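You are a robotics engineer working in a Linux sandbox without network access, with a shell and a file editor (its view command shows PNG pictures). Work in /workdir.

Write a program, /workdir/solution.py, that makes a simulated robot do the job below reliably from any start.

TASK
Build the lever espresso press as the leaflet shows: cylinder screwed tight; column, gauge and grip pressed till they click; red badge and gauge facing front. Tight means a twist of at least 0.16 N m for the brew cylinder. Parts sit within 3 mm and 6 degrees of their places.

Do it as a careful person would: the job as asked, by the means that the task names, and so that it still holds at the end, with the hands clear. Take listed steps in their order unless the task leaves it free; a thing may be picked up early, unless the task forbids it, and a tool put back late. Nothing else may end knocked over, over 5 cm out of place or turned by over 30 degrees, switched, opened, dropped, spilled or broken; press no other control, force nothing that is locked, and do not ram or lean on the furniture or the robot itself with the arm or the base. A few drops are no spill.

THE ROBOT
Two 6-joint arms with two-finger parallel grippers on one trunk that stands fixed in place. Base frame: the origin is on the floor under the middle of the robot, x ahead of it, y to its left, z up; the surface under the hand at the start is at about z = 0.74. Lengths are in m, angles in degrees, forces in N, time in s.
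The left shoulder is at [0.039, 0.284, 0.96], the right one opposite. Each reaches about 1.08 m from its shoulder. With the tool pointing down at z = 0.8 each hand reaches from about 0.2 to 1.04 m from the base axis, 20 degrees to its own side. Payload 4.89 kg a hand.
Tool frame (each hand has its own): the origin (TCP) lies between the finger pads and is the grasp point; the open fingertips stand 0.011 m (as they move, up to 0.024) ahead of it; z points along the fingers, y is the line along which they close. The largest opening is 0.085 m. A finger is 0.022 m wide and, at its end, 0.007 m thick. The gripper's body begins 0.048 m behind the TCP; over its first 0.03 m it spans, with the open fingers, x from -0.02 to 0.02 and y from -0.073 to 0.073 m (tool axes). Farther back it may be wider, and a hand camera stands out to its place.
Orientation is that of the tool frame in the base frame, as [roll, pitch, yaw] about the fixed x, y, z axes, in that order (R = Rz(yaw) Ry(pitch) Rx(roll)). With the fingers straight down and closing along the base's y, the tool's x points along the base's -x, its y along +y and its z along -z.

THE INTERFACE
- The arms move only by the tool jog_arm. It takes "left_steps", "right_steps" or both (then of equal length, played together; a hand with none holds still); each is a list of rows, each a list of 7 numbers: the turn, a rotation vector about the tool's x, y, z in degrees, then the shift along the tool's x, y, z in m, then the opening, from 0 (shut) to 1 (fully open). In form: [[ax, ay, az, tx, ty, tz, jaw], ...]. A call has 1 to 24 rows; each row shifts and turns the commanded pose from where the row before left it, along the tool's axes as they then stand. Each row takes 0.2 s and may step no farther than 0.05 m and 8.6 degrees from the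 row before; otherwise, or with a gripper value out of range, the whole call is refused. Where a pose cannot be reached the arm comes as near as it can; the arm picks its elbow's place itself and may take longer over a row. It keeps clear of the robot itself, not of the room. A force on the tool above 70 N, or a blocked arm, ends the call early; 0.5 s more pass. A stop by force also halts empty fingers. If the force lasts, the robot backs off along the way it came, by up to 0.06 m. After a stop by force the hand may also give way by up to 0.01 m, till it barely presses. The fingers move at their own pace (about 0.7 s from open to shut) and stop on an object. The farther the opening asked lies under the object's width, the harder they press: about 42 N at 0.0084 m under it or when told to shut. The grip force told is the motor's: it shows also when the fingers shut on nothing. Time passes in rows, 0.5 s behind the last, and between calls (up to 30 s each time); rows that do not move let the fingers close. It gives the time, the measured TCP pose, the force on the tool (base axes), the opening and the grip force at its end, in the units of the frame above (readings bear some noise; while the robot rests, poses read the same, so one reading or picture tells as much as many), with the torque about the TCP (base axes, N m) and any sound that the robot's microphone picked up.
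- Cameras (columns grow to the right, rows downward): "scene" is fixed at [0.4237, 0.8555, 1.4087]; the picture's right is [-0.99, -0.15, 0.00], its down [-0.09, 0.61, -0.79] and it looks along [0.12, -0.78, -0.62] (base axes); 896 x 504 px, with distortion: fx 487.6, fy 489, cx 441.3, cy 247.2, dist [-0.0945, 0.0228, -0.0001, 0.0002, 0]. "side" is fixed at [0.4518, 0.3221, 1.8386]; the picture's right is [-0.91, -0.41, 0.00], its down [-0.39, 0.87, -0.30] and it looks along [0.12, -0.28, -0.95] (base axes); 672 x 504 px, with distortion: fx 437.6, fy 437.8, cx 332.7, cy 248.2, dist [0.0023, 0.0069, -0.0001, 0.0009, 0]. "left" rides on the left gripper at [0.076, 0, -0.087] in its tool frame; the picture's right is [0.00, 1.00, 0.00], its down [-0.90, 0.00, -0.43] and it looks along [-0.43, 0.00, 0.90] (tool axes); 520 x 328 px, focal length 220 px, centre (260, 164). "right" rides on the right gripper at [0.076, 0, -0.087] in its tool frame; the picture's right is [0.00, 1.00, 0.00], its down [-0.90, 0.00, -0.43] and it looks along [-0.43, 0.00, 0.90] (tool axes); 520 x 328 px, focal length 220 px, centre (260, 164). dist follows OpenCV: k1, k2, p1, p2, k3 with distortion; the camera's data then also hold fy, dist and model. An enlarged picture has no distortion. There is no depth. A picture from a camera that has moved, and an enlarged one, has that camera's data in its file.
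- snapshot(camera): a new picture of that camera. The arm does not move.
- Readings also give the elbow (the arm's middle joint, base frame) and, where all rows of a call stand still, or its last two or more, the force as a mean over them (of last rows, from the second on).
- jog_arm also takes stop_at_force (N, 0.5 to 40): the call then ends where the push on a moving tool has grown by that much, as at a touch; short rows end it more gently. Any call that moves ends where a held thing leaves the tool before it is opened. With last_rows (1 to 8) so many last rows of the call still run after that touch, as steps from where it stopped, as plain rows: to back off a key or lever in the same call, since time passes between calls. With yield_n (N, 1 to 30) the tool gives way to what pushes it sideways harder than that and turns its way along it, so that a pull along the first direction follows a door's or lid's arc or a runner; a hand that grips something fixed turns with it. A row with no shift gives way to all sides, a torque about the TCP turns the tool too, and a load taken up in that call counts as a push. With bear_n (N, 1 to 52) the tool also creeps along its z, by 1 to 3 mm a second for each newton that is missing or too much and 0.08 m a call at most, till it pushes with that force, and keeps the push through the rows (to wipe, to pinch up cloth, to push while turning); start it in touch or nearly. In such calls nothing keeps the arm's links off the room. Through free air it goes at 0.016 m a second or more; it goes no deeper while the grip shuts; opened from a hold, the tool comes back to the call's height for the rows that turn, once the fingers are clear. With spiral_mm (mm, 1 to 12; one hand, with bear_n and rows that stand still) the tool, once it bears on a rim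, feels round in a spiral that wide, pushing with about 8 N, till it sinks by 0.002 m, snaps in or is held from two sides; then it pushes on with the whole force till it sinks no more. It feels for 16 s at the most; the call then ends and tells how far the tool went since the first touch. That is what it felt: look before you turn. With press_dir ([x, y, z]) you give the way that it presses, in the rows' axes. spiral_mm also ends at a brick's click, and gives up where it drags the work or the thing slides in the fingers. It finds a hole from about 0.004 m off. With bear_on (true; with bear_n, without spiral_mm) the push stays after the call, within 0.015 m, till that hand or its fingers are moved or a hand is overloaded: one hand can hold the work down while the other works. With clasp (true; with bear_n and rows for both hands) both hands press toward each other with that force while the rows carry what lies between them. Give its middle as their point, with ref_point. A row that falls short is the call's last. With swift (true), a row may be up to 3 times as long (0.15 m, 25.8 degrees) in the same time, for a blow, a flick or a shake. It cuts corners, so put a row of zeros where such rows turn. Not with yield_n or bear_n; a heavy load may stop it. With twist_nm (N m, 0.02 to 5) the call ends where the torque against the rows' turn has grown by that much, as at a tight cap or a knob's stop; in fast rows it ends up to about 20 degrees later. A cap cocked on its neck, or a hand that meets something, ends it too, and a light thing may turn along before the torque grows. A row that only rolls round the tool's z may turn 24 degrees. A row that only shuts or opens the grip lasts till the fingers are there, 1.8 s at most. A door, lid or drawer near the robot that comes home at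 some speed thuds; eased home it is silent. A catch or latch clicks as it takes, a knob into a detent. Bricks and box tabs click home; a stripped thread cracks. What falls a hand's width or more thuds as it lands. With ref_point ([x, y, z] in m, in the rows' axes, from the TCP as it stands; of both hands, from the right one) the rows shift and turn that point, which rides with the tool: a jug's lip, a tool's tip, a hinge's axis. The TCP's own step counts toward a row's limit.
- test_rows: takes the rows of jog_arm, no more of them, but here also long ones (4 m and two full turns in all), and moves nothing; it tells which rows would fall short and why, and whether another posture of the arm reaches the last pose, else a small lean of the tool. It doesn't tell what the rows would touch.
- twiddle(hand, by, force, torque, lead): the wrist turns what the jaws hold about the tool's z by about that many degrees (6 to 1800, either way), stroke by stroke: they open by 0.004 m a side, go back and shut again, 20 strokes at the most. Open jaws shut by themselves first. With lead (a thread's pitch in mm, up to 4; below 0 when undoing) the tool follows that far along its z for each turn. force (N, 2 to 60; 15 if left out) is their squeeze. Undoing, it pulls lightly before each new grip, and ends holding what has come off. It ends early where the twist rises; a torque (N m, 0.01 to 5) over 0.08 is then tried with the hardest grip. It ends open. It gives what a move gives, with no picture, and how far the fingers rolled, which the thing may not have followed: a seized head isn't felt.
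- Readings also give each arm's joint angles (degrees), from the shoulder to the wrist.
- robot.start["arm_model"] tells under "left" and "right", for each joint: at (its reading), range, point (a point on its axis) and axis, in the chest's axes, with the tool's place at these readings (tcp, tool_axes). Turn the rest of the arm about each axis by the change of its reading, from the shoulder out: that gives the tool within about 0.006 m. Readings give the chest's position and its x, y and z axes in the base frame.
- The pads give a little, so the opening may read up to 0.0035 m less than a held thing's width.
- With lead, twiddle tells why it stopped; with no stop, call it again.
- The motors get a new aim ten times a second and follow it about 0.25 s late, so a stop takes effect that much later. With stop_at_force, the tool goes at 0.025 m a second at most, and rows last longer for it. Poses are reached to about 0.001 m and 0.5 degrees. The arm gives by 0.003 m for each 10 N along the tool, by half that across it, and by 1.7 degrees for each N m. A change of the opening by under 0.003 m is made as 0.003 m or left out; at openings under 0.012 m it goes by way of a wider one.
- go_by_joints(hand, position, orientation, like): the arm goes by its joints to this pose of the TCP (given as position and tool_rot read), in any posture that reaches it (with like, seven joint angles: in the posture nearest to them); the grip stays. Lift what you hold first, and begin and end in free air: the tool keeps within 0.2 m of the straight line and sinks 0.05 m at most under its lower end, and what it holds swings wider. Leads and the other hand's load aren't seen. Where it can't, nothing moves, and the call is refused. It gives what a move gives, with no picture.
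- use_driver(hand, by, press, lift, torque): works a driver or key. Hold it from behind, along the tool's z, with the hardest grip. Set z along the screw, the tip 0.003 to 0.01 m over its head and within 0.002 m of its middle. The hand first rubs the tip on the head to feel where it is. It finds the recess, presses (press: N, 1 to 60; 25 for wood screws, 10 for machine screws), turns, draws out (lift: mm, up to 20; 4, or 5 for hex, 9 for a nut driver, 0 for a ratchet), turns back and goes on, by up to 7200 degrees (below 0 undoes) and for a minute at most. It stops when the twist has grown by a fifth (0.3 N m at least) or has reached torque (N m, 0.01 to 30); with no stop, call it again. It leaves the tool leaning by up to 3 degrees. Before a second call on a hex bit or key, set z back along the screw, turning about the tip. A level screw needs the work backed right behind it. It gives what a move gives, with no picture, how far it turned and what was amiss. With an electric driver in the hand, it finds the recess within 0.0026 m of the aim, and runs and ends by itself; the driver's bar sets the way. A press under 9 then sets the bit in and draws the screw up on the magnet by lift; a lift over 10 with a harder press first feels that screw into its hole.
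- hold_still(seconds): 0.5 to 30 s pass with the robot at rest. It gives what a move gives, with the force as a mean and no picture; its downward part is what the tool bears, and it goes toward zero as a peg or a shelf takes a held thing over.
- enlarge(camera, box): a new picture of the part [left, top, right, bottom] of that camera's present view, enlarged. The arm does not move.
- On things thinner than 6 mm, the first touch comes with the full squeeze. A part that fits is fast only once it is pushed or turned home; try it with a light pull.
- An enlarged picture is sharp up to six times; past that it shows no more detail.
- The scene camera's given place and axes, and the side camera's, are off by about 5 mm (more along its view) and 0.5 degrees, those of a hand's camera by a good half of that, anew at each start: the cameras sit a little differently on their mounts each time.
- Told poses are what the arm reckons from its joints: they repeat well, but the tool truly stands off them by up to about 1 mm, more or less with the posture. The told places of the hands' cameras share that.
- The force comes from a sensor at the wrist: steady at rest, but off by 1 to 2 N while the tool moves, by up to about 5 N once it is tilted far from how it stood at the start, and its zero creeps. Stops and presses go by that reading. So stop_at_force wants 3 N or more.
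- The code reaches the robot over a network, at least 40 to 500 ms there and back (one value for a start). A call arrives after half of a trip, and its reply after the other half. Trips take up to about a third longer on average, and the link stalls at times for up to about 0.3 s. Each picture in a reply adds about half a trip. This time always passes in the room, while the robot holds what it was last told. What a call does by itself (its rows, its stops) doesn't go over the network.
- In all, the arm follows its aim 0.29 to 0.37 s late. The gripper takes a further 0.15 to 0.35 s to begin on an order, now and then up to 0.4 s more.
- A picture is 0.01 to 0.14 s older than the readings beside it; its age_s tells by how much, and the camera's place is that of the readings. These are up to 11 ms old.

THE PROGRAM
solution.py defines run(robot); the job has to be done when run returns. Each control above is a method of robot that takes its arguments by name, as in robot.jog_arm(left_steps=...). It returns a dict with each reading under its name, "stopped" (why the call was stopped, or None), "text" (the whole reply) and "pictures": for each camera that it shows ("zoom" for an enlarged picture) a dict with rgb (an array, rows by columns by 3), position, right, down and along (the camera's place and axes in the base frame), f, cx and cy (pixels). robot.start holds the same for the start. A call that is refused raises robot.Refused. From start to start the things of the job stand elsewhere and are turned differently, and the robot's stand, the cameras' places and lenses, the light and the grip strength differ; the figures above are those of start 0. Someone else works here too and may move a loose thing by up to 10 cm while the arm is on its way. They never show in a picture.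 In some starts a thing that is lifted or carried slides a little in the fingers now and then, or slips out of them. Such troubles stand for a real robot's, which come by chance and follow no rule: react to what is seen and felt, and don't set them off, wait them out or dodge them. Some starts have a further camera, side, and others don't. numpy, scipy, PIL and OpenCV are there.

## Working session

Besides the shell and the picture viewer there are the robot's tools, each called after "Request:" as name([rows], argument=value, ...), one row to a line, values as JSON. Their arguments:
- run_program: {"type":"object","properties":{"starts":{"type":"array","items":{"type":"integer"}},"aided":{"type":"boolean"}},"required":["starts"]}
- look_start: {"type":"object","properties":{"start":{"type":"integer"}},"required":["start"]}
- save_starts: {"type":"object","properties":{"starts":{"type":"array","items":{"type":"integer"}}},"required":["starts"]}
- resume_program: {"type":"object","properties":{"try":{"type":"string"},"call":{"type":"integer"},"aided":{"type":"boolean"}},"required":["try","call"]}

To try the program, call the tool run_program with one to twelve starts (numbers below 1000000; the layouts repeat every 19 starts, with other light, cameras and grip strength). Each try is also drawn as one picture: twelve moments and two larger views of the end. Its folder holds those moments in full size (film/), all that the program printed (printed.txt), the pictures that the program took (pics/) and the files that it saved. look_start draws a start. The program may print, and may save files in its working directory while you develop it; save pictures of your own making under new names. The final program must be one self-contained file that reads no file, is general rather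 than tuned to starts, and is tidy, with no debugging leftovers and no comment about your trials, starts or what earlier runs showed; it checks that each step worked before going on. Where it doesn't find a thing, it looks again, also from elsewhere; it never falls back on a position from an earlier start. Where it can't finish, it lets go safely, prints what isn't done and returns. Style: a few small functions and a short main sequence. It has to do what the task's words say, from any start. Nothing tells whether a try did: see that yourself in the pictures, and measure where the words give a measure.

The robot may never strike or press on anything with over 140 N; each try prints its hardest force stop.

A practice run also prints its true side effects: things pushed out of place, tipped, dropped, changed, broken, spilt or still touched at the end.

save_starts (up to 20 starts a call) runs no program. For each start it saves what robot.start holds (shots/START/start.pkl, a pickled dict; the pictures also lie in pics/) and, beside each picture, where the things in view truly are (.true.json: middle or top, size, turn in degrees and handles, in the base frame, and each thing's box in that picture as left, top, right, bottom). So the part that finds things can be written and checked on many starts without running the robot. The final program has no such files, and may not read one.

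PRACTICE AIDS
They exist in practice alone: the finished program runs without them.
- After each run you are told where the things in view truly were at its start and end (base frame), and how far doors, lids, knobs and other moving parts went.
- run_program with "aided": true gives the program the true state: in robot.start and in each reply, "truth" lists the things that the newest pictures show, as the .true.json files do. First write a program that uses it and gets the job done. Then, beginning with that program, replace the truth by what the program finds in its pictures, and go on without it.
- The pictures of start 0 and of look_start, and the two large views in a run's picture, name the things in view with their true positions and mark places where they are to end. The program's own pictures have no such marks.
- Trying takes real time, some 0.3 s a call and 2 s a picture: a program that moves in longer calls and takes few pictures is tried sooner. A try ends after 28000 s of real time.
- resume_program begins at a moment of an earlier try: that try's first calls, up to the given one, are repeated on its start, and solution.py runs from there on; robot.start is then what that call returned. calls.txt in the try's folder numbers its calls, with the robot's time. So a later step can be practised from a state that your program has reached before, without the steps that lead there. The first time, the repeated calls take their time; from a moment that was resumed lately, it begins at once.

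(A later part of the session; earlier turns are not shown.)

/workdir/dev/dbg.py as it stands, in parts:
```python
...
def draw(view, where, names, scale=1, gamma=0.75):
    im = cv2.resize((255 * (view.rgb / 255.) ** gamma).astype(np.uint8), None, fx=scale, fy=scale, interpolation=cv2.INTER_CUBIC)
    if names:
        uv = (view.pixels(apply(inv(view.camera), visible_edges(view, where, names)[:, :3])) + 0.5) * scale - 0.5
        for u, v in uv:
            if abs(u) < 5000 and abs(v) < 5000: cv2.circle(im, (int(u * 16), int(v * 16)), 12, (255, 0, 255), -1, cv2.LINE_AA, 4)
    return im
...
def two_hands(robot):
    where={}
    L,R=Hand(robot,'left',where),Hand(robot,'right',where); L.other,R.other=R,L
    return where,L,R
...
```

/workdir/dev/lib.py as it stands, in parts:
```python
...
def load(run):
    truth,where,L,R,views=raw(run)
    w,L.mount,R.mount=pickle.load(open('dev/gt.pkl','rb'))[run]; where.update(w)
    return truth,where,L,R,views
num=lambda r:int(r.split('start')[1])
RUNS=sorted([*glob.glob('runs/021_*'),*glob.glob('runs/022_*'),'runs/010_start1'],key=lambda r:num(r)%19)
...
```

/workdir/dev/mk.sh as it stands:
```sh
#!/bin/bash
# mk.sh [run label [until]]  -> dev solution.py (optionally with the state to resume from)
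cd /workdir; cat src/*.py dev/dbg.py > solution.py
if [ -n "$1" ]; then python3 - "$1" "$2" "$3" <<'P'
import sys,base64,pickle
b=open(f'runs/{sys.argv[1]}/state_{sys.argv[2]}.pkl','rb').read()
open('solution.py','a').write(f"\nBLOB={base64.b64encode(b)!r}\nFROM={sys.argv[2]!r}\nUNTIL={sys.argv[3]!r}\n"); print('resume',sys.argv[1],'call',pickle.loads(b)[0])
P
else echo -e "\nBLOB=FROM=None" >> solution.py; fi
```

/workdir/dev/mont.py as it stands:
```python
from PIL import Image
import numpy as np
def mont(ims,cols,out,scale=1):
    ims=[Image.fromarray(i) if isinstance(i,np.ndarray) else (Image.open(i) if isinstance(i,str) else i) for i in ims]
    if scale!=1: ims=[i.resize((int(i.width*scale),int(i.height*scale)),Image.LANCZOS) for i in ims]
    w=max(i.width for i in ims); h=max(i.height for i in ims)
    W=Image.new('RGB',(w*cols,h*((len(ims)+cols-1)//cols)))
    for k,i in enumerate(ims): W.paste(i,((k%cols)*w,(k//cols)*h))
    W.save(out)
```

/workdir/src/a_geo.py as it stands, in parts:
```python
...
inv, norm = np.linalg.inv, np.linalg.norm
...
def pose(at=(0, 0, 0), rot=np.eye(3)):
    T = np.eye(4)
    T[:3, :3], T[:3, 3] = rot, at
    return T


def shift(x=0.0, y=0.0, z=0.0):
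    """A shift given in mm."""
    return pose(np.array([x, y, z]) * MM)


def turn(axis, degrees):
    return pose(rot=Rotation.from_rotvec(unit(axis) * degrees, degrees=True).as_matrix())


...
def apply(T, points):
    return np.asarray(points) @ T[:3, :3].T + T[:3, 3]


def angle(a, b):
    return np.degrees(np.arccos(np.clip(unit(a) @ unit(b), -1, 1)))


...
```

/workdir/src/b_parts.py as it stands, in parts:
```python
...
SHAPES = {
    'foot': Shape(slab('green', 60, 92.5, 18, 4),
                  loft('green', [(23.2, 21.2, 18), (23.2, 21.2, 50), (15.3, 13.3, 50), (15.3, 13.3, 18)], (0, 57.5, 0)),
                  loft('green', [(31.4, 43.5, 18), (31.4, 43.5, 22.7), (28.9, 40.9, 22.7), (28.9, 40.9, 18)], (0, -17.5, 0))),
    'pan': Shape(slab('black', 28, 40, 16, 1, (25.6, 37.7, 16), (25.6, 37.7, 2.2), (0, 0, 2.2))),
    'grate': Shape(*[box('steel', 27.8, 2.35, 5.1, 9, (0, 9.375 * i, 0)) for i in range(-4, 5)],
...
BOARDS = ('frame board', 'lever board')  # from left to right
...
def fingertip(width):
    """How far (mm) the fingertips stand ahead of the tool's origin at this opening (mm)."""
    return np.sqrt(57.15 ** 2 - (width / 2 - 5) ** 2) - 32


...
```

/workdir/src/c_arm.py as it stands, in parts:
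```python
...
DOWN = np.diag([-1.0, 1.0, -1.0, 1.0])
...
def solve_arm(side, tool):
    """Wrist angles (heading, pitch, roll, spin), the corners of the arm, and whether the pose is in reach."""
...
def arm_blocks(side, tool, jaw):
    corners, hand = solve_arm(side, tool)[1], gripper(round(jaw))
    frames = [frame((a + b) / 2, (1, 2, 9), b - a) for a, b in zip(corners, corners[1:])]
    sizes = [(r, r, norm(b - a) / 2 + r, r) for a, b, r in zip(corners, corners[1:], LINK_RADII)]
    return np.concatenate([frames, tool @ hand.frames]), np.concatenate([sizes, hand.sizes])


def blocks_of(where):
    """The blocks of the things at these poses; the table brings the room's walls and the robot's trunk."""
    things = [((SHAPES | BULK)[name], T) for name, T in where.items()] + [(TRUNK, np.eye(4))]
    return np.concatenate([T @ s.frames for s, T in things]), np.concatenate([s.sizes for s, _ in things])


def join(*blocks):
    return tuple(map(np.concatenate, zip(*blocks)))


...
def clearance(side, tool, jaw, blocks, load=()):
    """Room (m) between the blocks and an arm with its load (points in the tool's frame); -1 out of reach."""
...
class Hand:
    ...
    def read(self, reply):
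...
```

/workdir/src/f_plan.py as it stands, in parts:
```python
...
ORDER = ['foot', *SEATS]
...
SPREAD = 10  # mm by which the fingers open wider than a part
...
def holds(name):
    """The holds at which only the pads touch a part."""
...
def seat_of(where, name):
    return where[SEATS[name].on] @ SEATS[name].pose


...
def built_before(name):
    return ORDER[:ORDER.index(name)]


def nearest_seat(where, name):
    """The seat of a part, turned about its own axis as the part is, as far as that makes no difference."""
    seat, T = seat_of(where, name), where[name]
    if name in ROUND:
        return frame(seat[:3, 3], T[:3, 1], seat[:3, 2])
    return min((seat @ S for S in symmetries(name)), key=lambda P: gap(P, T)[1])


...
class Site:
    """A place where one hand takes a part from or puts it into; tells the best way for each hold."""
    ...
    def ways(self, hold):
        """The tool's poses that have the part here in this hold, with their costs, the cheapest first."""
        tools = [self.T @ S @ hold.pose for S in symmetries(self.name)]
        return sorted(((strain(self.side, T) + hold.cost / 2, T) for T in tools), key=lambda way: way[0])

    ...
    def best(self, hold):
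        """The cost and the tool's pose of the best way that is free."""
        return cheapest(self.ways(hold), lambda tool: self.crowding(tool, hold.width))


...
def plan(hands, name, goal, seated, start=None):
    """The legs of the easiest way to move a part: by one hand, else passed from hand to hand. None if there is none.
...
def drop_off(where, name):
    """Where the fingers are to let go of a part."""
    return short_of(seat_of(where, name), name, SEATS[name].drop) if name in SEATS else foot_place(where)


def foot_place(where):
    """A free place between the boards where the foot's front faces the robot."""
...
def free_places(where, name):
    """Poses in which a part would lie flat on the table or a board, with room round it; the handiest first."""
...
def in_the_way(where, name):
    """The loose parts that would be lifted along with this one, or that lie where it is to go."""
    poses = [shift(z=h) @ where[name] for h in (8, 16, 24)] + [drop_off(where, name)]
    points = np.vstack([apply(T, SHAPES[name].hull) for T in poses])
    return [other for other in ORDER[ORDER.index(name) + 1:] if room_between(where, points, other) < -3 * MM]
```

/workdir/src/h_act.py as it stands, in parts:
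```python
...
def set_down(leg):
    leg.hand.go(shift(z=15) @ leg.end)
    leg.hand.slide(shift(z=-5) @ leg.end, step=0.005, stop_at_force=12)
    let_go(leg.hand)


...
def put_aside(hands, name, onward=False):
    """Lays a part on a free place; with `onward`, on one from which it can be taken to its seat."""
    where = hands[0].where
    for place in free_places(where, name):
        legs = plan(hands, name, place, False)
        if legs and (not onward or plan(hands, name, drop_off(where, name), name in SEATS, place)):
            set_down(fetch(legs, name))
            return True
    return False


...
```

```bash
cd /workdir && export OMP_NUM_THREADS=1 OPENBLAS_NUM_THREADS=1 && cat > dev/plan.py <<'EOF'
exec(open('dev/lib.py').read())
only=[int(a) for a in sys.argv[2:]]
say=lambda p:(''.join(f"{l.hand.name[0]}({angle(l.start[:3,2],-Z):.0f},{angle(l.end[:3,2],-Z):.0f})" for l in p) if p else 'NONE')
for run in RUNS[int(sys.argv[1])::2] if not only else [r for r in RUNS if num(r) in only]:
    truth,where,L,R,views=load(run); out=[]; del views
    for name in ORDER:
        t0=time.time(); goal=drop_off(where,name)
        if in_the_way(where,name): out.append(f'{name} under {in_the_way(where,name)}')
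        p=plan((L,R),name,goal,name!='foot')
        if not p or len(p)>1 and name!='gauge' or angle(p[0].start[:3,2],-Z)>20 and name!='arm' or time.time()-t0>6: out.append(f"{name[:4]}:"+say(p)+(f"[{time.time()-t0:.0f}s]" if time.time()-t0>6 else ''))
        if not p:
            t0=time.time()
            for P in free_places(where,name):
                a=plan((L,R),name,P,False); b=a and plan((L,R),name,goal,True,P)
                if b: out.append(f'via{P[:2,3]} {say(a)} {say(b)} [{time.time()-t0:.0f}s]'); break
        where[name]=seat_of(where,name) if name!='foot' else goal
    print(num(run),*out,flush=True)
EOF
cat > dev/why.py <<'EOF'
exec(open('dev/lib.py').read())
def staged(k,name):
    run=[r for r in RUNS if num(r)==k][0]
    truth,where,L,R,views=load(run)
    for n in built_before(name): where[n]=seat_of(where,n) if n!='foot' else foot_place(where)
    return truth,where,L,R,views
def blocker(hand,name,tool,w):
    q,c,ok=solve_arm(hand.side,tool)
    if not ok: return 'reach'
    out=[]
    for n,T in hand.where.items():
        if n==name: continue
        b=blocks_of({n:T}); 
        r=min(clearance(hand.side,tool,w,b),*[clearance(hand.side,tool@shift(z=-back),min(w+SPREAD,85),blocks_of({n:shift(z=-4)@T if n in('table',*BOARDS) else T})) for back in(0,15,40)])
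        if r<.0003: out.append(f'{n}{r*1000:.1f}')
    return ','.join(out)
def why(hands,name,T=None,seated=False):
    where=hands[0].where; T=where[name] if T is None else T
    print(name,apply(T,SHAPES[name].middle),'up',T[2,:3],'zaxis',T[:3,2])
    for hand in hands:
        S=Site(hand,name,T,seated); ok=[]; bad=[]
        for h in holds(name):
            c,P=S.best(h)
            d=f"{'XY'[int(abs(h.pose[1,1])>.8)]}{'+-'[int(h.pose[:2,1].sum()<0)]}{apply(h.pose,Z*.02)[2]*1000:.0f}/{np.degrees(np.arctan2(h.pose[:2,2].sum(),-h.pose[2,2])):.0f}"
            if P is not None: ok.append(f'{d}:{c:.1f}')
            elif S.ways(h)[0][0]<2.6: bad.append(f'{d}:'+';'.join(dict.fromkeys(blocker(hand,name,P,h.width) for c,P in S.ways(h)[:24:6])))
        print(' ',hand.name,'OK',*ok[:12],'| BAD',*bad[:6])
if __name__=='__main__':
  for a in sys.argv[1:]:
    k,name=a.split(':'); truth,where,L,R,views=staged(int(k),name); why((L,R),name)
EOF
python3 dev/why.py 22:plate; python3 - <<'EOF'
exec(open('dev/lib.py').read())
run=[r for r in RUNS if num(r)==22][0]
truth,where,L,R,views=load(run)
print(truth['plate'], where['lever board'][:3,3], where['table'][:3,3])
vs=[v for v in views if 'plate' in v.tag]
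cv2.imwrite('t.png',np.hstack([draw(v,where,['plate']) for v in vs])[...,::-1])
EOF
```

```text
plate [ 0.64 -0.38  0.75] up [ 0.4  -0.25  0.88] zaxis [ 0.02 -0.47  0.88]
  left OK | BAD
  right OK X+6/30:0.1 X-6/30:0.1 X+7/30:0.9 X-7/30:0.8 | BAD X+6/0:table-80.4 X-6/0:table-80.4 X+6/15:table-24.4;table-65.2;table-118.8;table-111.5 X-6/15:table-23.9;table-46.8;table-65.2;table-116.6 X+7/0:table-81.0 X-7/0:table-81.0
{'name': 'shower plate', 'centre': [0.638, -0.38, 0.752], 'size': [0.047, 0.047, 0.009], 'yaw': 125.0, 'tilt': 28, 'foot_top_z': [0.733, 0.77]} [ 0.58 -0.25  0.74] [0.75 0.01 0.74]
```

View /workdir/t.png

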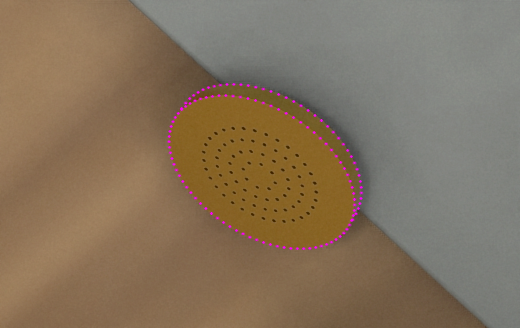

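```bash
cd /workdir && export OMP_NUM_THREADS=1 OPENBLAS_NUM_THREADS=1 && sed -i 's/legs = plan(hands, name, place, False)/legs = plan(hands, name, shift(z=3) @ place, False)/; s/leg.hand.slide(shift(z=-5) @ leg.end, step=0.005, stop_at_force=12)/leg.hand.slide(shift(z=-6) @ leg.end, step=0.005, stop_at_force=12 if leg.hand.held == '"'foot'"' else 5)/' src/h_act.py && sed -i 's/a=plan((L,R),name,P,False)/a=plan((L,R),name,shift(z=3)@P,False)/' dev/plan.py && python3 dev/plan.py 0 22 && bash dev/mk.sh
```

```text
22 colu:l(4,42)r(48,0)[7s] plat:NONE via[ 0.49 -0.2 ] r(2,30) r(0,0) [1s] gaug:r(4,45)l(45,0)[7s]
```

Request:
run_program(starts=[0,2], aided=true)

```text
start 0: the program ran to its end; ended at 631 s after 267 calls; force stops 0; side effects: none; picture: runs/023_start0/film.png
truly, at the start (base frame, m): press foot middle [0.715, 0.055, 0.765], turned -104.0 degrees; drip pan middle [0.656, 0.421, 0.757], turned 158.0 degrees; drip grate middle [0.533, 0.433, 0.75], turned 114.0 degrees; enamel beaker middle [0.465, 0.251, 0.765], turned 85.0 degrees; brew arm middle [0.801, 0.232, 0.766], turned 23.0 degrees; press basket middle [0.507, -0.113, 0.762], turned -32.0 degrees; shower plate middle [0.688, -0.353, 0.753], turned 128.0 degrees; heat sleeve middle [0.625, -0.1, 0.762], turned -7.0 degrees; piston middle [0.668, -0.261, 0.782], turned 152.0 degrees; lever middle [0.713, -0.224, 0.759], turned 0.0 degrees; hinge pin middle [0.766, -0.298, 0.758], turned -180.0 degrees; column middle [0.661, 0.284, 0.766], turned -153.0 degrees; brew cylinder middle [0.567, -0.219, 0.777], turned 158.0 degrees; pressure gauge middle [0.805, -0.369, 0.754], turned -142.0 degrees; lever grip middle [0.766, -0.177, 0.762], turned 0.0 degrees; frame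 board middle [0.67, 0.31, 0.757], turned -93.0 degrees
truly, at the end (base frame, m): press foot middle [0.568, 0.035, 0.765], turned -90.0 degrees; drip pan middle [0.551, 0.035, 0.766], turned 90.0 degrees; drip grate middle [0.551, 0.034, 0.773], turned 90.0 degrees; enamel beaker middle [0.551, 0.034, 0.803], turned 152.0 degrees; brew arm middle [0.801, 0.232, 0.766], turned 23.0 degrees; press basket middle [0.507, -0.113, 0.762], turned -32.0 degrees; shower plate middle [0.688, -0.353, 0.753], turned 128.0 degrees; heat sleeve middle [0.625, -0.1, 0.762], turned -7.0 degrees; piston middle [0.668, -0.261, 0.782], turned 152.0 degrees; lever middle [0.713, -0.224, 0.759], turned 0.0 degrees; hinge pin middle [0.766, -0.298, 0.758], turned -180.0 degrees; column middle [0.625, 0.035, 0.864], turned -90.0 degrees; brew cylinder middle [0.567, -0.219, 0.777], turned 158.0 degrees; pressure gauge middle [0.805, -0.369, 0.754], turned -142.0 degrees; lever grip middle [0.766, -0.177, 0.762], turned 0.0 degrees; frame board middle [0.67, 0.31, 0.757], turned -93.0 degrees
pre-grasp 0.21 moved [ 5.41 -0.1   0.13] [-0.07 -0.06  0.01] vs truth [-25.9  12.8   1. ] tilt 88
Trouble: the beaker is not where it was.
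[175] beaker: inspect 0.79 0.73 moved [-0.02 -0.45  0.04] [-0.01 -0.01 -0.02] vs truth [-0.5  0.2 -0.1] tilt 0
[179] beaker: inspect 0.73 0.81 moved [ 16.13  -1.35 -26.25] [ -0.94  -6.48 -16.24] vs truth [-0.5 -0.1 -0.2] tilt 88
[179] beaker: plan left(45,45)
[182] beaker: pre-grasp 0.71 moved [-0.08  0.33 -0.45] [-0.24  0.14 -0.  ] vs truth [-0.1 -0.2  0.1] tilt 88
[187] beaker: width 51.2 of 51.5 force [ 0.6  0.2 -2.1]
[194] beaker: line up [0.76 0.8 ] moved [-0.01  0.58  0.66] [ 0.38 -0.17  0.06] vs truth [ 0.1  0.7 -0.6] tilt 1
[201] beaker: line up [0.77 0.74] moved [0.28 0.16 0.02] [ 0.06 -0.    0.13] vs truth [-0.   0.  -0.2] tilt 0
[206] beaker: advance left 0.2 [ 0.4 -1.9  0.9] stopped in row 7 (left hand): force
[210] beaker: check [0.7  0.75] moved [ 0.06 -0.09  0.32] [-0.46 -0.13  0.  ] vs truth [-0.1  0.3  0. ] tilt 0
[210] == column clock 416 cpu 75
[215] column: inspect 0.73 0.70 moved [0.06 0.35 0.51] [-0.33  0.12  0.67] vs truth [-0.7  0.9 -0.1] tilt 92
[215] column: plan left(47,45)
[218] column: pre-grasp 0.82 moved [ 0.33  0.46 -0.34] [ 0.46 -0.16 -0.37] vs truth [-0.9  0.5  0.3] tilt 92
[222] column: width 30.0 of 30 force [-0.3 -0.9 -2.8]
[230] column: line up [0.67 0.73] moved [-0.15 -0.24  0.16] [-0.03  0.06 -0.08] vs truth [0.7 0.3 0.2] tilt 0
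[235] column: line up [0.7  0.79] moved [-0.12 -0.17  0.01] [ 0.02 -0.06 -0.02] vs truth [ 0.2  0.2 -0. ] tilt 0
[239] column: advance left 27.9 [-0.2 -1.3 -1.2] 
[240] column: advance left 8.3 [ 0.8 -0.8 -1.1] 
[241] column: advance left 1.6 [ 0.5 -1.6 -0.4] stopped in row 10 (left hand): force
Trouble: no free way for the left hand.
Trouble: no free way for the left hand.
Trouble: no free way for the left hand.
Trouble: no free way for the left hand.
Trouble: no free way for the left hand.
Trouble: no free way for the left hand.
Trouble: no free way for the left hand.
Trouble: no free way for the left hand.
Traceback (most recent call last):
  File "solution.py", line 1573, in run
    persist(assemble, hands, steps[0], steps[0])
    ~~~~~~~^^^^^^^^^^^^^^^^^^^^^^^^^^^^^^^^^^^^^
  File "solution.py", line 1359, in persist
    raise Trouble(f'gave up on the {name}')
<run_path>.Trouble: gave up on the column
Stopped: gave up on the column. Not done: column, arm, basket, plate, cylinder, sleeve, piston, gauge, lever, pin, grip.
[264] == end clock 610 cpu 194

start 2: the program ran to its end; ended at 1991 s after 1028 calls; force stops 0; side effects: none; picture: runs/023_start2/film.png
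truly, at the start (base frame, m): press foot middle [0.705, 0.034, 0.765], turned -107.0 degrees; drip pan middle [0.585, 0.444, 0.756], turned 158.0 degrees; drip grate middle [0.769, 0.423, 0.749], turned -95.0 degrees; enamel beaker middle [0.591, 0.134, 0.765], turned -19.0 degrees; brew arm middle [0.82, 0.258, 0.766], turned 68.0 degrees; press basket middle [0.813, -0.357, 0.764], turned -115.0 degrees; shower plate middle [0.646, -0.202, 0.753], turned -70.0 degrees; heat sleeve middle [0.655, -0.123, 0.764], turned 170.0 degrees; piston middle [0.735, -0.056, 0.763], turned -177.0 degrees; lever middle [0.789, -0.216, 0.759], turned 4.0 degrees; hinge pin middle [0.846, -0.287, 0.758], turned -176.0 degrees; column middle [0.651, 0.384, 0.766], turned -39.0 degrees; brew cylinder middle [0.61, -0.381, 0.773], turned -87.0 degrees; pressure gauge middle [0.704, -0.357, 0.758], turned 42.0 degrees; lever grip middle [0.839, -0.166, 0.762], turned 3.0 degrees; lever board middle [0.732, -0.235, 0.749], turned -86.0 degrees
truly, at the end (base frame, m): press foot middle [0.619, 0.006, 0.765], turned -90.0 degrees; drip pan middle [0.601, 0.006, 0.766], turned 89.0 degrees; drip grate middle [0.602, 0.006, 0.773], turned -91.0 degrees; enamel beaker middle [0.602, 0.006, 0.803], turned 55.0 degrees; brew arm middle [0.632, -0.01, 0.869], turned -90.0 degrees; press basket middle [0.602, 0.006, 0.859], turned -83.0 degrees; shower plate middle [0.601, 0.006, 0.873], turned -43.0 degrees; heat sleeve middle [0.601, 0.007, 0.897], turned -166.0 degrees; piston middle [0.601, 0.006, 0.911], turned 13.0 degrees; lever middle [0.607, 0.006, 0.953], turned -90.0 degrees; hinge pin middle [0.676, -0.006, 0.955], turned 11.0 degrees; column middle [0.677, 0.006, 0.863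], turned -90.0 degrees; brew cylinder middle [0.601, 0.006, 0.893], turned -149.0 degrees; pressure gauge middle [0.601, -0.05, 0.892], turned -90.0 degrees; lever grip middle [0.697, -0.202, 0.762], turned 180.0 degrees
ilt 0
[921] grip: regard 0.57 moved [-0.41 -0.39  0.52] [ 0.74 -0.23  0.18] vs truth [1.2 0.1 0.3] tilt 93
[921] grip: plan right(4,3)
[926] grip: line up [0.78 0.63] moved [ 0.43  0.02 -0.66] [-0.05  0.13  0.08] vs truth [ 1.1 -0.2 -0. ] tilt 92
[933] grip: line up [0.74 0.65] moved [ 0.12  0.22 -0.06] [-0.78 -0.01 -0.03] vs truth [ 1.  -0.3  0.9] tilt 92
[939] grip: advance left 34.5 [-1.   0.8  2. ] 
[940] grip: advance left 10.9 [-0.5  0.4  2. ] 
[941] grip: advance left 1.0 [-1.6  0.3  1.5] stopped in row 13 (right hand): force
Trouble: no room for the left hand.
[947] grip: inspect 0.60 0.65 moved [-0.27  0.04  0.02] [-0.   -0.   -0.23] vs truth [ 0.6  0.1 -0. ] tilt 0
[952] grip: regard 0.57 moved [-0.5  -0.24  0.44] [ 1.16  0.05 -8.04] vs truth [ 1.  -0.2  0.1] tilt 93
[952] grip: plan right(4,6)
[957] grip: line up [0.71 0.64] moved [-0.14  0.11  0.14] [-0.34  0.65  0.25] vs truth [ 0.8 -0.1  0.1] tilt 91
[964] grip: line up [0.69 0.68] moved [ 0.41  0.07 -0.17] [ 0.01 -0.02 -0.07] vs truth [ 1.1 -0.2  0. ] tilt 92
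[970] grip: advance left 35.1 [-0.9  0.9  1.6] 
[971] grip: advance left 10.8 [-0.6  1.5  1.7] 
[972] grip: advance left 1.4 [-2.4  0.5  1.3] stopped in row 13 (right hand): force
Trouble: no room for the left hand.
[978] grip: inspect 0.47 0.63 moved [-0.3   0.27 -0.04] [ 0. -0.  0.] vs truth [ 0.9  0.1 -0.1] tilt 0
[986] grip: wide vs truth [ 0.5 -0.2 -0. ] tilt 0
[992] grip: inspect 0.50 0.75 moved [-0.5   0.37 -0.03] [ 0.   -0.    0.18] vs truth [ 0.9  0.3 -0. ] tilt 0
[1001] grip: regard 0.56 moved [-0.45  0.47  1.  ] [ 0.02 -0.24  1.9 ] vs truth [0.1 0.9 0.6] tilt 92
[1001] grip: plan right(6,4)
[1007] grip: line up [0.79 0.62] moved [ 0.09 -0.86 -1.22] [-0.04  0.12  0.26] vs truth [ 1.1 -0.3  0.4] tilt 92
[1010] grip: line up [0.79 0.66] moved [-0.11  0.54 -0.15] [-1.09 -0.03  0.16] vs truth [0.9 0.2 0.6] tilt 92
[1016] grip: advance left 33.3 [-0.7  1.   1.2] 
[1017] grip: advance left 11.0 [-0.4  0.7  0.8] 
[1018] grip: advance left 1.1 [-1.7  0.6  0.4] stopped in row 14 (right hand): force
Trouble: no room for the left hand.
Traceback (most recent call last):
  File "solution.py", line 1573, in run
    persist(assemble, hands, steps[0], steps[0])
    ~~~~~~~^^^^^^^^^^^^^^^^^^^^^^^^^^^^^^^^^^^^^
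  File "solution.py", line 1359, in persist
    raise Trouble(f'gave up on the {name}')
<run_path>.Trouble: gave up on the grip
Stopped: gave up on the grip. Not done: grip.
[1018] == end clock 1963 cpu 222
[1020] grip: plan right(5,2)
```

```bash
cd /workdir && cut -c1-190 runs/023_start2/printed.txt | head -210 | grep -v "width\|advance"
```

```text
[56] explore: doubtful []
[56] == foot clock 106 cpu 47
[60] foot: inspect 0.72 0.79 moved [ 0.18  0.24 -0.05] [-0.01  0.   -0.06] vs truth [0.3 0.1 0. ] tilt 0
[65] foot: inspect 0.64 0.64 moved [0.14 1.98 0.11] [-3.77  0.21  2.79] vs truth [ 0.4  1.1 -0.5] tilt 82
[65] foot: plan left(27,11)
[69] foot: pre-grasp 0.71 moved [-1.06 -0.94 -1.06] [-1.2   0.31  0.01] vs truth [ 1.5  0.3 -1.6] tilt 82
[84] foot: inspect 0.73 0.78 moved [-0.46  0.13 -0.11] [0.  0.  0.1] vs truth [ 0.6  0.5 -0.1] tilt 0
[84] foot: plan right(15,15)
[88] foot: pre-grasp 0.78 moved [ 0.84 -0.7   0.17] [-0.09  0.17  0.04] vs truth [-0.3 -0.1  0.1] tilt 0
[104] foot: inspect 0.73 0.79 moved [-1.28  1.57 -6.38] [ 0.96 -0.31  0.08] vs truth [ 0.8 -0.5 -0.1] tilt 0
[104] == pan clock 235 cpu 56
[108] pan: inspect 0.62 0.73 moved [-0.38 -0.93 -1.53] [-0.38  3.76 -0.62] vs truth [ 0.7  0.7 -0.5] tilt 11
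[108] pan: plan left(11,0)
[111] pan: pre-grasp 0.66 moved [ 0.05 -0.41  0.36] [ 0.55 -0.65 -0.09] vs truth [ 0.8  1.2 -0.3] tilt 11
[121] pan: line up [0.64 0.73] moved [ 0.7  -0.37 -0.6 ] [-0.5   0.31  0.04] vs truth [ 1.   1.1 -0.5] tilt 1
[128] pan: line up [0.58 0.71] moved [-0.2   0.71  0.47] [-0.66 -0.64  0.03] vs truth [0.4 0.3 0.2] tilt 1
[135] pan: spiral left -0.5 [-0.5 -6.5  5.8] the left tool went since the first touch: [-0.0012, 0.0025, -0.0004]
[140] pan: check [0.6  0.68] moved [ 0.58 -0.61 -1.19] [-0.29 -0.86 -1.06] vs truth [ 2.2 -0.9 -1.3] tilt 0
[140] == grate clock 305 cpu 59
[145] grate: inspect 0.80 0.70 moved [ 0.1  -0.85 -1.97] [-0.32  3.92 -0.59] vs truth [ 0.2 -0.4  0.4] tilt 11
[145] grate: plan left(11,1)
[148] grate: pre-grasp 0.85 moved [ 0.48 -0.43 -0.27] [-0.07  0.04 -0.1 ] vs truth [ 0.7 -0.   0.1] tilt 11
[159] grate: line up [0.88 0.61] moved [ 0.29 -0.08 -0.25] [-0.03 -0.    0.02] vs truth [ 0.5 -0.4  0.2] tilt 1
[166] grate: line up [0.87 0.67] moved [-0.54  0.35  0.17] [-0.05  0.01  0.06] vs truth [ 1.3 -0.3 -0.3] tilt 1
[176] grate: check [0.84 0.7 ] moved [-0.32  0.46  1.23] [ 0.07  0.72 -0.18] vs truth [ 0.2 -0.4  0.5] tilt 0
[176] == beaker clock 365 cpu 63
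[182] beaker: inspect 0.70 0.89 moved [0.07 0.51 0.02] [0.26 0.45 5.17] vs truth [ 0.6 -0.1  0.8] tilt 88
[182] beaker: plan left(45,45)
[186] beaker: pre-grasp 0.63 moved [-0.55 -0.13  0.1 ] [-0.44 -0.24  0.05] vs truth [ 0.1 -0.1  0.6] tilt 88
[200] beaker: line up [0.62 0.83] moved [ 0.25 -0.98  0.15] [ 0.36  0.85 -0.13] vs truth [ 0.2  0.2 -0.2] tilt 2
[207] beaker: line up [0.67 0.77] moved [-0.88  1.03  0.84] [-0.94 -0.95 -0.31] vs truth [-0.9 -0.3  0.8] tilt 2
[217] beaker: check [0.55 0.79] moved [-0.4  -0.24  0.03] [0.2  0.24 0.  ] vs truth [-0.2  0.2  0.1] tilt 0
[217] == column clock 431 cpu 68
[223] column: inspect 0.77 0.72 moved [ 0.77 -1.06 -0.23] [0.22 0.03 0.75] vs truth [ 0.4  0.4 -0.3] tilt 92
[223] column: plan left(17,38) right(52,15)
[226] column: pre-grasp 0.84 moved [-0.3   0.78 -0.01] [-0.23 -0.02  0.28] vs truth [0.2 0.5 0.5] tilt 92
[239] column: pre-grasp 0.75 moved [ 0.29 -0.51  0.84] [-0.18  0.   -0.91] vs truth [ 0.3 -0.3 -0.3] tilt 37
[254] column: line up [0.83 0.82] moved [-0.4   0.13  0.03] [0.38 0.21 0.21] vs truth [-0.1  0.3  0.1] tilt 0
[261] column: line up [0.82 0.82] moved [-0.07  0.11  0.05] [ 0.06  0.04 -0.05] vs truth [ 0.6 -0.2  0.5] tilt 0
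Trouble: no room for the left hand.
[278] column: inspect 0.68 0.76 moved [ 0.3   0.25 -0.01] [-0.  -0.   0.1] vs truth [ 0.7  0.3 -0.1] tilt 0
[282] column: inspect 0.63 0.56 moved [-0.34 -0.84 -0.53] [-0.47 -0.18 -0.54] vs truth [0.1 0.1 0.1] tilt 0
[291] column: bear 15 z 992.8 force [-1.7  0.5 14.6] 
   [292] SOUND ['heard: snap']
[292] column: bear 28 z 991.9 force [-4.5  2.1 26.5] heard: snap
[295] column: check [0.65 0.79] moved [ 0.25 -0.16  0.92] [ 0.2  -0.09 -0.44] vs truth [ 0.1 -0.2  0.8] tilt 0
[295] == arm clock 572 cpu 87
[300] arm: inspect 0.75 0.54 moved [-0.49 -0.34 -0.11] [-0.27  0.2   0.02] vs truth [ 0.2 -0.2 -0.5] tilt 0
[300] arm: plan left(30,30)
[303] arm: pre-grasp 0.70 moved [ 0.2  -0.28  0.18] [ 0.04  0.16 -0.03] vs truth [ 0.5 -0.1 -0.3] tilt 0
[318] arm: line up [0.79 0.71] moved [-0.29  0.65 -0.43] [-0.09  0.14  0.13] vs truth [ 0.1  0.3 -0.3] tilt 0
[325] arm: line up [0.81 0.69] moved [ 0.06 -0.18 -0.55] [ 0.02  0.06 -0.05] vs truth [-0.1  0.8 -0.3] tilt 0
[333] arm: spiral left -1.4 [12.7 -8.5  1.7] the left tool went since the first touch: [-0.0008, 0.0015, -0.0004]
[337] arm: check [0.65 0.69] moved [-0.3  -0.11 -0.28] [ 0.91  0.41 -0.36] vs truth [ 0.1  0.3 -0.4] tilt 1
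[337] == basket clock 667 cpu 92
[345] basket: inspect 0.70 0.69 moved [ 0.57  0.53 -0.23] [ 0.62 -0.03 -0.01] vs truth [-0.2  0.3  0.5] tilt 0
[345] basket: plan right(0,1)
[348] basket: pre-grasp 0.69 moved [-0.3  -0.19 -0.36] [ 0.15 -0.    0.01] vs truth [0.1 0.5 0.1] tilt 0
[358] basket: line up [0.71 0.71] moved [ 0.53 -0.01  0.67] [-0.18  0.03  0.15] vs truth [-0.3 -0.3  0.1] tilt 1
[361] basket: line up [0.74 0.71] moved [ 0.13 -0.41 -0.08] [ 0.03 -0.04  0.08] vs truth [ 0.3 -0.3 -0.2] tilt 1
[371] basket: check [0.84 0.74] moved [0.06 0.15 0.08] [ 0.22 -0.14 -0.  ] vs truth [ 0.2 -0.3 -0.2] tilt 1
[371] == plate clock 726 cpu 97
[376] plate: inspect 0.84 0.82 moved [-0.23 -0.02 -1.08] [  1.    -2.28 141.2 ] vs truth [0.2 0.6 0.2] tilt 0
[376] plate: plan right(0,1)
[379] plate: pre-grasp 0.70 moved [-0.49  0.07  0.31] [-0.04 -0.04  0.  ] vs truth [-0.1  0.3  0.5] tilt 0
[393] plate: line up [0.79 0.73] moved [ 0.34 -0.39  0.97] [ 0.12  0.22 -0.07] vs truth [0.6 0.1 0.2] tilt 1
[400] plate: line up [0.75 0.7 ] moved [-0.03  0.1  -0.07] [-0.36 -0.03 -0.05] vs truth [-0.1 -0.4  0.5] tilt 1
[407] plate: check [0.83 0.73] moved [0.27 0.05 0.05] [ 0.02 -0.09 -0.  ] vs truth [-0.  -0.2 -0.1] tilt 1
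[407] == cylinder clock 783 cpu 102
[412] cylinder: inspect 0.78 0.59 moved [-0.18  0.19 -1.03] [ 0.46 -0.05 -2.78] vs truth [ 0.5  0.5 -0.3] tilt 12
[412] cylinder: plan right(9,16)
[416] cylinder: pre-grasp 0.70 moved [-0.36 -0.46  0.06] [ 0.02  0.1  -0.01] vs truth [ 0.1  0.1 -0.3] tilt 12
[426] cylinder: line up [0.75 0.71] moved [-0.01 -0.52  0.53] [-0.19  0.52  0.22] vs truth [0.4 0.1 0.5] tilt 1
[433] cylinder: line up [0.78 0.69] moved [0.24 0.1  0.01] [ 0.19 -0.09 -0.65] vs truth [ 0.1 -0.4 -0. ] tilt 0
Trouble: no room for the right hand.
[449] cylinder: inspect 0.62 0.74 moved [-0.25  0.47  0.03] [ 0.    0.01 -0.04] vs truth [ 0.7  0.4 -0.1] tilt 0
[453] cylinder: inspect 0.84 0.36 moved [ 0.4   0.2  -0.56] [ 0.05 -0.13 -3.46] vs truth [-0.1  0.6 -0.3] tilt 1
[464] cylinder: stroke 90 z 916.4 force [-1.1  1.1  4. ] moment [-0.04 -0.05 -0.01] [-0.19  0.04  0.02] 
[472] cylinder: stroke 90 z 917.8 force [-0.7  1.4  4.2] moment [0.14 0.1  0.02] [-0.19  0.02  0.05] 
[480] cylinder: stroke 90 z 917.6 force [-5.3  1.7  4. ] moment [-0.03 -0.08  0.  ] [ 0.02 -0.09  0.03] 
[487] cylinder: stroke 90 z 917.8 force [-4.5 -1.8  2.9] moment [0.14 0.07 0.01] [ 0.1  -0.09  0.04] 
[495] cylinder: stroke 90 z 917.7 force [-1.5 -2.3  4. ] moment [ 0.08 -0.05 -0.02] [ 0.08 -0.04  0.01] 
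[502] cylinder: stroke 69 z 917.2 force [ 0.3 -0.1  0.4] moment [-0.02 -0.03 -0.01] [ 0.   -0.03 -0.12] stopped in row 16 (left hand): the torque grew by the amount asked
[507] cylinder: stroke 11 z 918.4 force [-0.9  0.   0. ] moment [ 0.01 -0.09 -0.03] [ 0.03 -0.11 -0.24] stopped in row 9 (left hand): the torque grew by the amount asked
[511] cylinder: check [0.81 0.78] moved [ 0.18 -0.2  -0.5 ] [0.23 0.47 0.  ] vs truth [0.9 0.7 0.3] tilt 1
[511] == sleeve clock 990 cpu 112
[516] sleeve: inspect 0.83 0.52 moved [0.26 0.5  0.34] [ 0.48 -0.36  1.96] vs truth [ 0.3  0.1 -0.4] tilt 0
[516] sleeve: plan right(0,1)
[519] sleeve: pre-grasp 0.78 moved [-0.21 -0.24  0.2 ] [-0.19 -0.14  0.12] vs truth [ 0.4 -0.2 -0.2] tilt 0
[533] sleeve: line up [0.74 0.73] moved [-0.11  0.14 -0.16] [-0.43  0.42  0.85] vs truth [0.3 0.4 0.3] tilt 1
[540] sleeve: line up [0.69 0.74] moved [-0.19 -0.17  0.21] [ 0.05 -0.06  0.31] vs truth [0.3 0.3 0.4] tilt 1
[552] sleeve: check [0.64 0.73] moved [0.3  0.06 0.36] [-0.21  0.15 -0.  ] vs truth [ 0.4 -0.4  0.6] tilt 1
[552] == piston clock 1058 cpu 118
[557] piston: inspect 0.64 0.77 moved [-2.08 -2.72  2.21] [ 1.14 -0.42  3.36] vs truth [-0.2 -0.6  0.6] tilt 103
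[557] piston: plan left(4,51) right(54,1)
[561] piston: pre-grasp 0.66 moved [-0.98 -1.7   0.37] [ 0.42 -0.48 -0.  ] vs truth [-0.3 -0.6 -1.4] tilt 103
[575] piston: pre-grasp 0.64 moved [0.53 1.32 1.15] [ 0.53  0.48 -0.  ] vs truth [-0.8 -1.6  0.6] tilt 54
[589] piston: line up [0.64 0.74] moved [0.38 0.22 1.21] [-0.65 -0.88 -0.15] vs truth [-0.3 -0.7  1.9] tilt 2
[596] piston: line up [0.65 0.74] moved [-0.22 -0.1  -0.33] [ 0.18  0.02 -0.  ] vs truth [-0.2 -0.   1. ] tilt 1
[603] piston: spiral left 0.6 [-0.6  1.1  5.1] the right tool went since the first touch: [-0.0009, 0.0, -0.0005]
[608] piston: check [0.7  0.72] moved [-0.54 -0.14 -0.1 ] [-0.19 -0.34  0.  ] vs truth [-0.4 -0.2 -0. ] tilt 1
[608] == gauge clock 1178 cpu 126
[614] gauge: inspect 0.69 0.54 moved [-2.05  0.37 -0.12] [0.46 9.62 0.73] vs truth [-0.1  0.2  0.2] tilt 90
[614] gauge: plan right(0,45) left(45,1)
[617] gauge: pre-grasp 0.68 moved [-0.36 -0.37  0.12] [-0.01 -0.07  0.02] vs truth [-0.3 -0.1 -0.2] tilt 90
[634] gauge: pre-grasp 0.74 moved [-0.1  -0.37  1.47] [-0.33  0.17 -0.25] vs truth [0.1 0.5 0.2] tilt 45
[648] gauge: line up [0.73 0.72] moved [ 0.52 -0.32  0.19] [-0.11  0.06 -0.27] vs truth [-0.  -0.5  0.3] tilt 1
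[655] gauge: line up [0.73 0.72] moved [-0.31  0.06 -0.11] [0.08 0.09 0.26] vs truth [-0.1  0.2  0.2] tilt 1
[659] gauge: bear 15 z 919.1 force [-2.8  1.7 13.8] 
   [660] SOUND ['heard: snap']
[660] gauge: bear 28 z 917.8 force [-5.9  1.5 26.2] heard: snap
[664] gauge: check [0.69 0.72] moved [-0.09 -0.18  0.29] [ 0.07  0.05 -0.13] vs truth [-0.2  0.2  0.2] tilt 1
[664] == lever clock 1288 cpu 140
[670] lever: inspect 0.81 0.48 moved [-2.12 -0.31  0.05] [  0.    -0.06 -12.88] vs truth [ 0.6  0.5 -1.4] tilt 90
[670] lever: plan right(15,17)
[673] lever: pre-grasp 0.73 moved [-0.65  0.25 -0.38] [0.28 0.14 0.04] vs truth [-0.1  0.8 -1.2] tilt 90
[684] lever: line up [0.77 0.7 ] moved [-0.05  0.83  1.38] [-0.2  -0.23  1.91] vs truth [-0.2 -0.7 -0.2] tilt 91
[687] lever: line up [0.78 0.68] moved [-0.25  0.02 -0.05] [0.22 0.5  0.23] vs truth [ 0.3  0.1 -0.3] tilt 91
[699] lever: check [0.75 0.69] moved [-0.57 -0.69 -0.14] [ 0.32 -0.45  1.55] vs truth [ 0.5 -0.6  0. ] tilt 92
[699] == pin clock 1348 cpu 145
[707] pin: inspect 0.57 0.65 moved [-0.74 -2.88 -1.5 ] [ 9.59 -4.15 -9.88] vs truth [ 1.1  0.3 -2.6] tilt 90
[707] pin: plan right(8,15)
[711] pin: pre-grasp 0.44 moved [ 0.43  0.28 -0.29] [-0.18  0.23  0.01] vs truth [ 0.6  0.  -2.4] tilt 90
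[724] pin: line up [0.61 0.72] moved [-1.06  1.4   0.13] [-5.02 -0.87 -0.12] vs truth [0.8 0.2 0.4] tilt 96
[731] pin: line up [0.73 0.69] moved [0.28 0.2  0.32] [-1.46  0.34 -0.01] vs truth [-0.  -0.1  0.3] tilt 91
[738] pin: spiral left 0.6 [-2.9 -1.1  0.9] the right tool went since the first touch: [0.0001, 0.0041, -0.0001] | stopped in row 4 (right hand): it sank and bears again, or is held from two
[743] pin: check [0.72 0.67] moved [ 0.65 -1.02 -0.22] [-0.71 -0.05  0.  ] vs truth [ 0.4  1.3 -0.5] tilt 92
[743] == grip clock 1433 cpu 152
[752] grip: inspect 0.76 0.66 moved [-0.21  0.35  0.57] [  3.39   1.16 -11.98] vs truth [ 0.6  1.  -0.5] tilt 90
[752] grip: plan right(4,2)
[755] grip: pre-grasp 0.72 moved [-0.42 -0.45 -0.58] [-0.69 -0.25  0.01] vs truth [ 0.1  1.6 -0.9] tilt 90
[765] grip: line up [0.76 0.68] moved [-0.32  1.2   0.51] [0.48 0.36 0.12] vs truth [ 0.8 -0.4  0.1] tilt 92
[772] grip: line up [0.77 0.7 ] moved [ 0.09 -0.19  0.09] [-0.06 -0.03  0.16] vs truth [ 0.2 -0.   0.2] tilt 92
Trouble: no room for the left hand.
[786] grip: inspect 0.59 0.62 moved [-0.25  0.21 -0.03] [ 0.    0.   -0.21] vs truth [ 0.7  0.1 -0.1] tilt 0
[794] grip: regard 0.61 moved [-0.09 -0.14 -0.42] [ 0.05 -0.24 -1.72] vs truth [ 1.3 -0.1  0.3] tilt 92
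[794] grip: plan right(2,3)
[799] grip: line up [0.79 0.63] moved [-0.08 -0.02 -0.55] [-0.17  0.26  0.41] vs truth [ 1.7 -0.  -0.2] tilt 92
[806] grip: line up [0.77 0.67] moved [ 0.11  0.63 -0.07] [-1.03 -0.08  0.16] vs truth [ 1.2 -0.  -0.1] tilt 92
Trouble: no room for the left hand.
[820] grip: inspect 0.57 0.68 moved [-0.38 -0.11  0.01] [-0.01 -0.02 -0.32] vs truth [ 0.6  0.1 -0.1] tilt 0
[828] grip: regard 0.58 moved [-0.2   0.61  0.03] [ 1.14 -0.37  0.53] vs truth [1.1 0.4 0.8] tilt 93
[828] grip: plan right(3,2)
[833] grip: line up [0.79 0.62] moved [ 0.12 -0.87 -0.08] [-0.02  0.47  0.2 ] vs truth [ 1.8  0.3 -0.2] tilt 92
[840] grip: line up [0.78 0.69] moved [ 0.1   0.84 -0.01] [-0.76 -0.11  0.1 ] vs truth [ 1.   0.1 -0.3] tilt 92
Trouble: no room for the left hand.
[854] grip: inspect 0.58 0.65 moved [-0.52 -0.    0.05] [ 0.   -0.   -0.15] vs truth [ 0.6  0.2 -0. ] tilt 0
[862] grip: regard 0.59 moved [-0.13 -0.42  0.05] [ 0.79 -0.25  3.68] vs truth [1.5 0.2 0.4] tilt 93
[862] grip: plan right(3,3)
[867] grip: line up [0.79 0.61] moved [ 0.33 -0.17  0.13] [ 0.01 -0.16  0.15] vs truth [ 1.4 -0.6 -0.3] tilt 92
[874] grip: line up [0.72 0.64] moved [0.22 0.89 0.04] [-1.05  0.08 -0.03] vs truth [ 1.3 -0.7  0.9] tilt 92
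Trouble: no room for the left hand.
```

```bash
cd /workdir && export OMP_NUM_THREADS=1 OPENBLAS_NUM_THREADS=1 && cat >> dev/lib.py <<'EOF'
def scene(run,call):
    """hands and views as they stood at the last logged scene up to this call"""
    sc=[s for s in pickle.load(open(f'runs/{run}/scenes.pkl','rb')) if s['call']<=call][-1]
    class Rb: start=pickle.load(open('shots/1/start.pkl','rb'))
    where,L,R=two_hands(Rb); where.update(sc['where']); d=sc['views'][-1]; h=L if d['hand']=='left' else R
    for hand,(w,T) in zip((h,h.other),d['grippers']): hand.tool,hand.width=T,w
    return sc,where,L,R
def rooms(hand,tool,jaw):
    out={n:clearance(hand.side,tool,jaw,blocks_of({n:T})) for n,T in hand.where.items() if n!=hand.held}
    out['other']=clearance(hand.side,tool,jaw,arm_blocks(hand.other.side,hand.other.tool,hand.other.width))
    return ' '.join(f'{n}:{r*1000:.1f}' for n,r in sorted(out.items(),key=lambda a:a[1])[:3])
EOF
cat > dev/t.py <<'EOF'
exec(open('dev/lib.py').read())
sc,where,L,R=scene('023_start2',261)
top=seat_of(where,'column')@shift(z=214+fingertip(0)); where['column']=seat_of(where,'column')
for a in(0,180):
    T=top@turn(Z,a)@DOWN; print('col',solve_arm(1,T)[2],rooms(L,T,0),'|',rooms(R,T,0))
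print(L.tool[:3,3],R.tool[:3,3])
sc,where,L,R=scene('023_start2',433)
top=seat_of(where,'cylinder')@shift(z=31+fingertip(51)); where['cylinder']=seat_of(where,'cylinder')
for a in(90,-90):
    T=top@turn(Z,a)@DOWN; print('cyl',solve_arm(-1,T)[2],rooms(R,T,62))
sc,where,L,R=scene('023_start2',772)
R.tool=nearest_seat(where,'grip')@inv(where['grip'])@R.tool; print(R.tool)
back=where['column'] @ shift(0, 12.8 + 11 + 4, 190 + fingertip(0))
for a in(90,-90,0,180):
    T=back@turn(Z,a)@DOWN; print('grip',a,solve_arm(1,T)[2],rooms(L,T,0))
sc,where,L,R=scene('023_start0',235)
print(L.tool,R.tool,np.degrees(solve_arm(1,L.tool)[0]))
EOF
python3 dev/t.py; sed -n 238,267p runs/023_start0/calls.txt | cut -c1-200
```

```text
col True other:-89.8 column:4.0 beaker:149.7 | column:4.0 other:70.8 beaker:149.7
col True other:-89.8 column:4.0 beaker:149.7 | column:4.0 other:70.7 beaker:149.7
[0.6  0.07 0.87] [0.67 0.   0.98]
cyl True other:-2.5 cylinder:5.4 plate:22.2
cyl True other:-1.4 cylinder:5.4 plate:22.2
[[-1.    0.01  0.02  0.53]
 [ 0.01  1.   -0.03  0.01]
 [-0.02 -0.03 -1.    0.97]
 [ 0.    0.    0.    1.  ]]
grip 90 True other:-25.9 column:4.0 lever:6.9
grip -90 True other:-25.9 column:4.0 lever:6.9
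grip 0 True other:-25.9 column:2.0 lever:5.1
grip 180 True other:-25.9 column:2.0 lever:5.1
[[-0.71  0.   -0.71  0.64]
 [ 0.    1.   -0.    0.04]
 [ 0.71 -0.   -0.71  0.92]
 [ 0.    0.    0.    1.  ]] [[-0.93 -0.    0.37  0.55]
 [ 0.23  0.78  0.58 -0.03]
 [-0.29  0.63 -0.72  0.88]
 [ 0.    0.    0.    1.  ]] [-18.09  43.54 -12.71  12.93]
238 474.7 s jog_arm
239 477.7 s jog_arm
240 479.7 s jog_arm
241 482.3 s jog_arm
242 483.7 s jog_arm
243 485.2 s jog_arm
244 486.7 s jog_arm
245 488.1 s jog_arm
246 492.2 s jog_arm
247 508.9 s jog_arm
248 510.4 s jog_arm
249 511.6 s jog_arm
250 528.6 s jog_arm
251 530.1 s jog_arm
252 531.1 s jog_arm
253 548.6 s jog_arm
254 550.1 s jog_arm
255 551.3 s jog_arm
256 568.7 s jog_arm
257 570.2 s jog_arm
258 571.2 s jog_arm
259 588.4 s jog_arm
260 589.8 s jog_arm
261 590.9 s jog_arm
262 608.0 s jog_arm
263 609.5 s jog_arm
264 610.5 s jog_arm
265 627.9 s jog_arm
266 629.3 s jog_arm
267 630.5 s jog_arm
```

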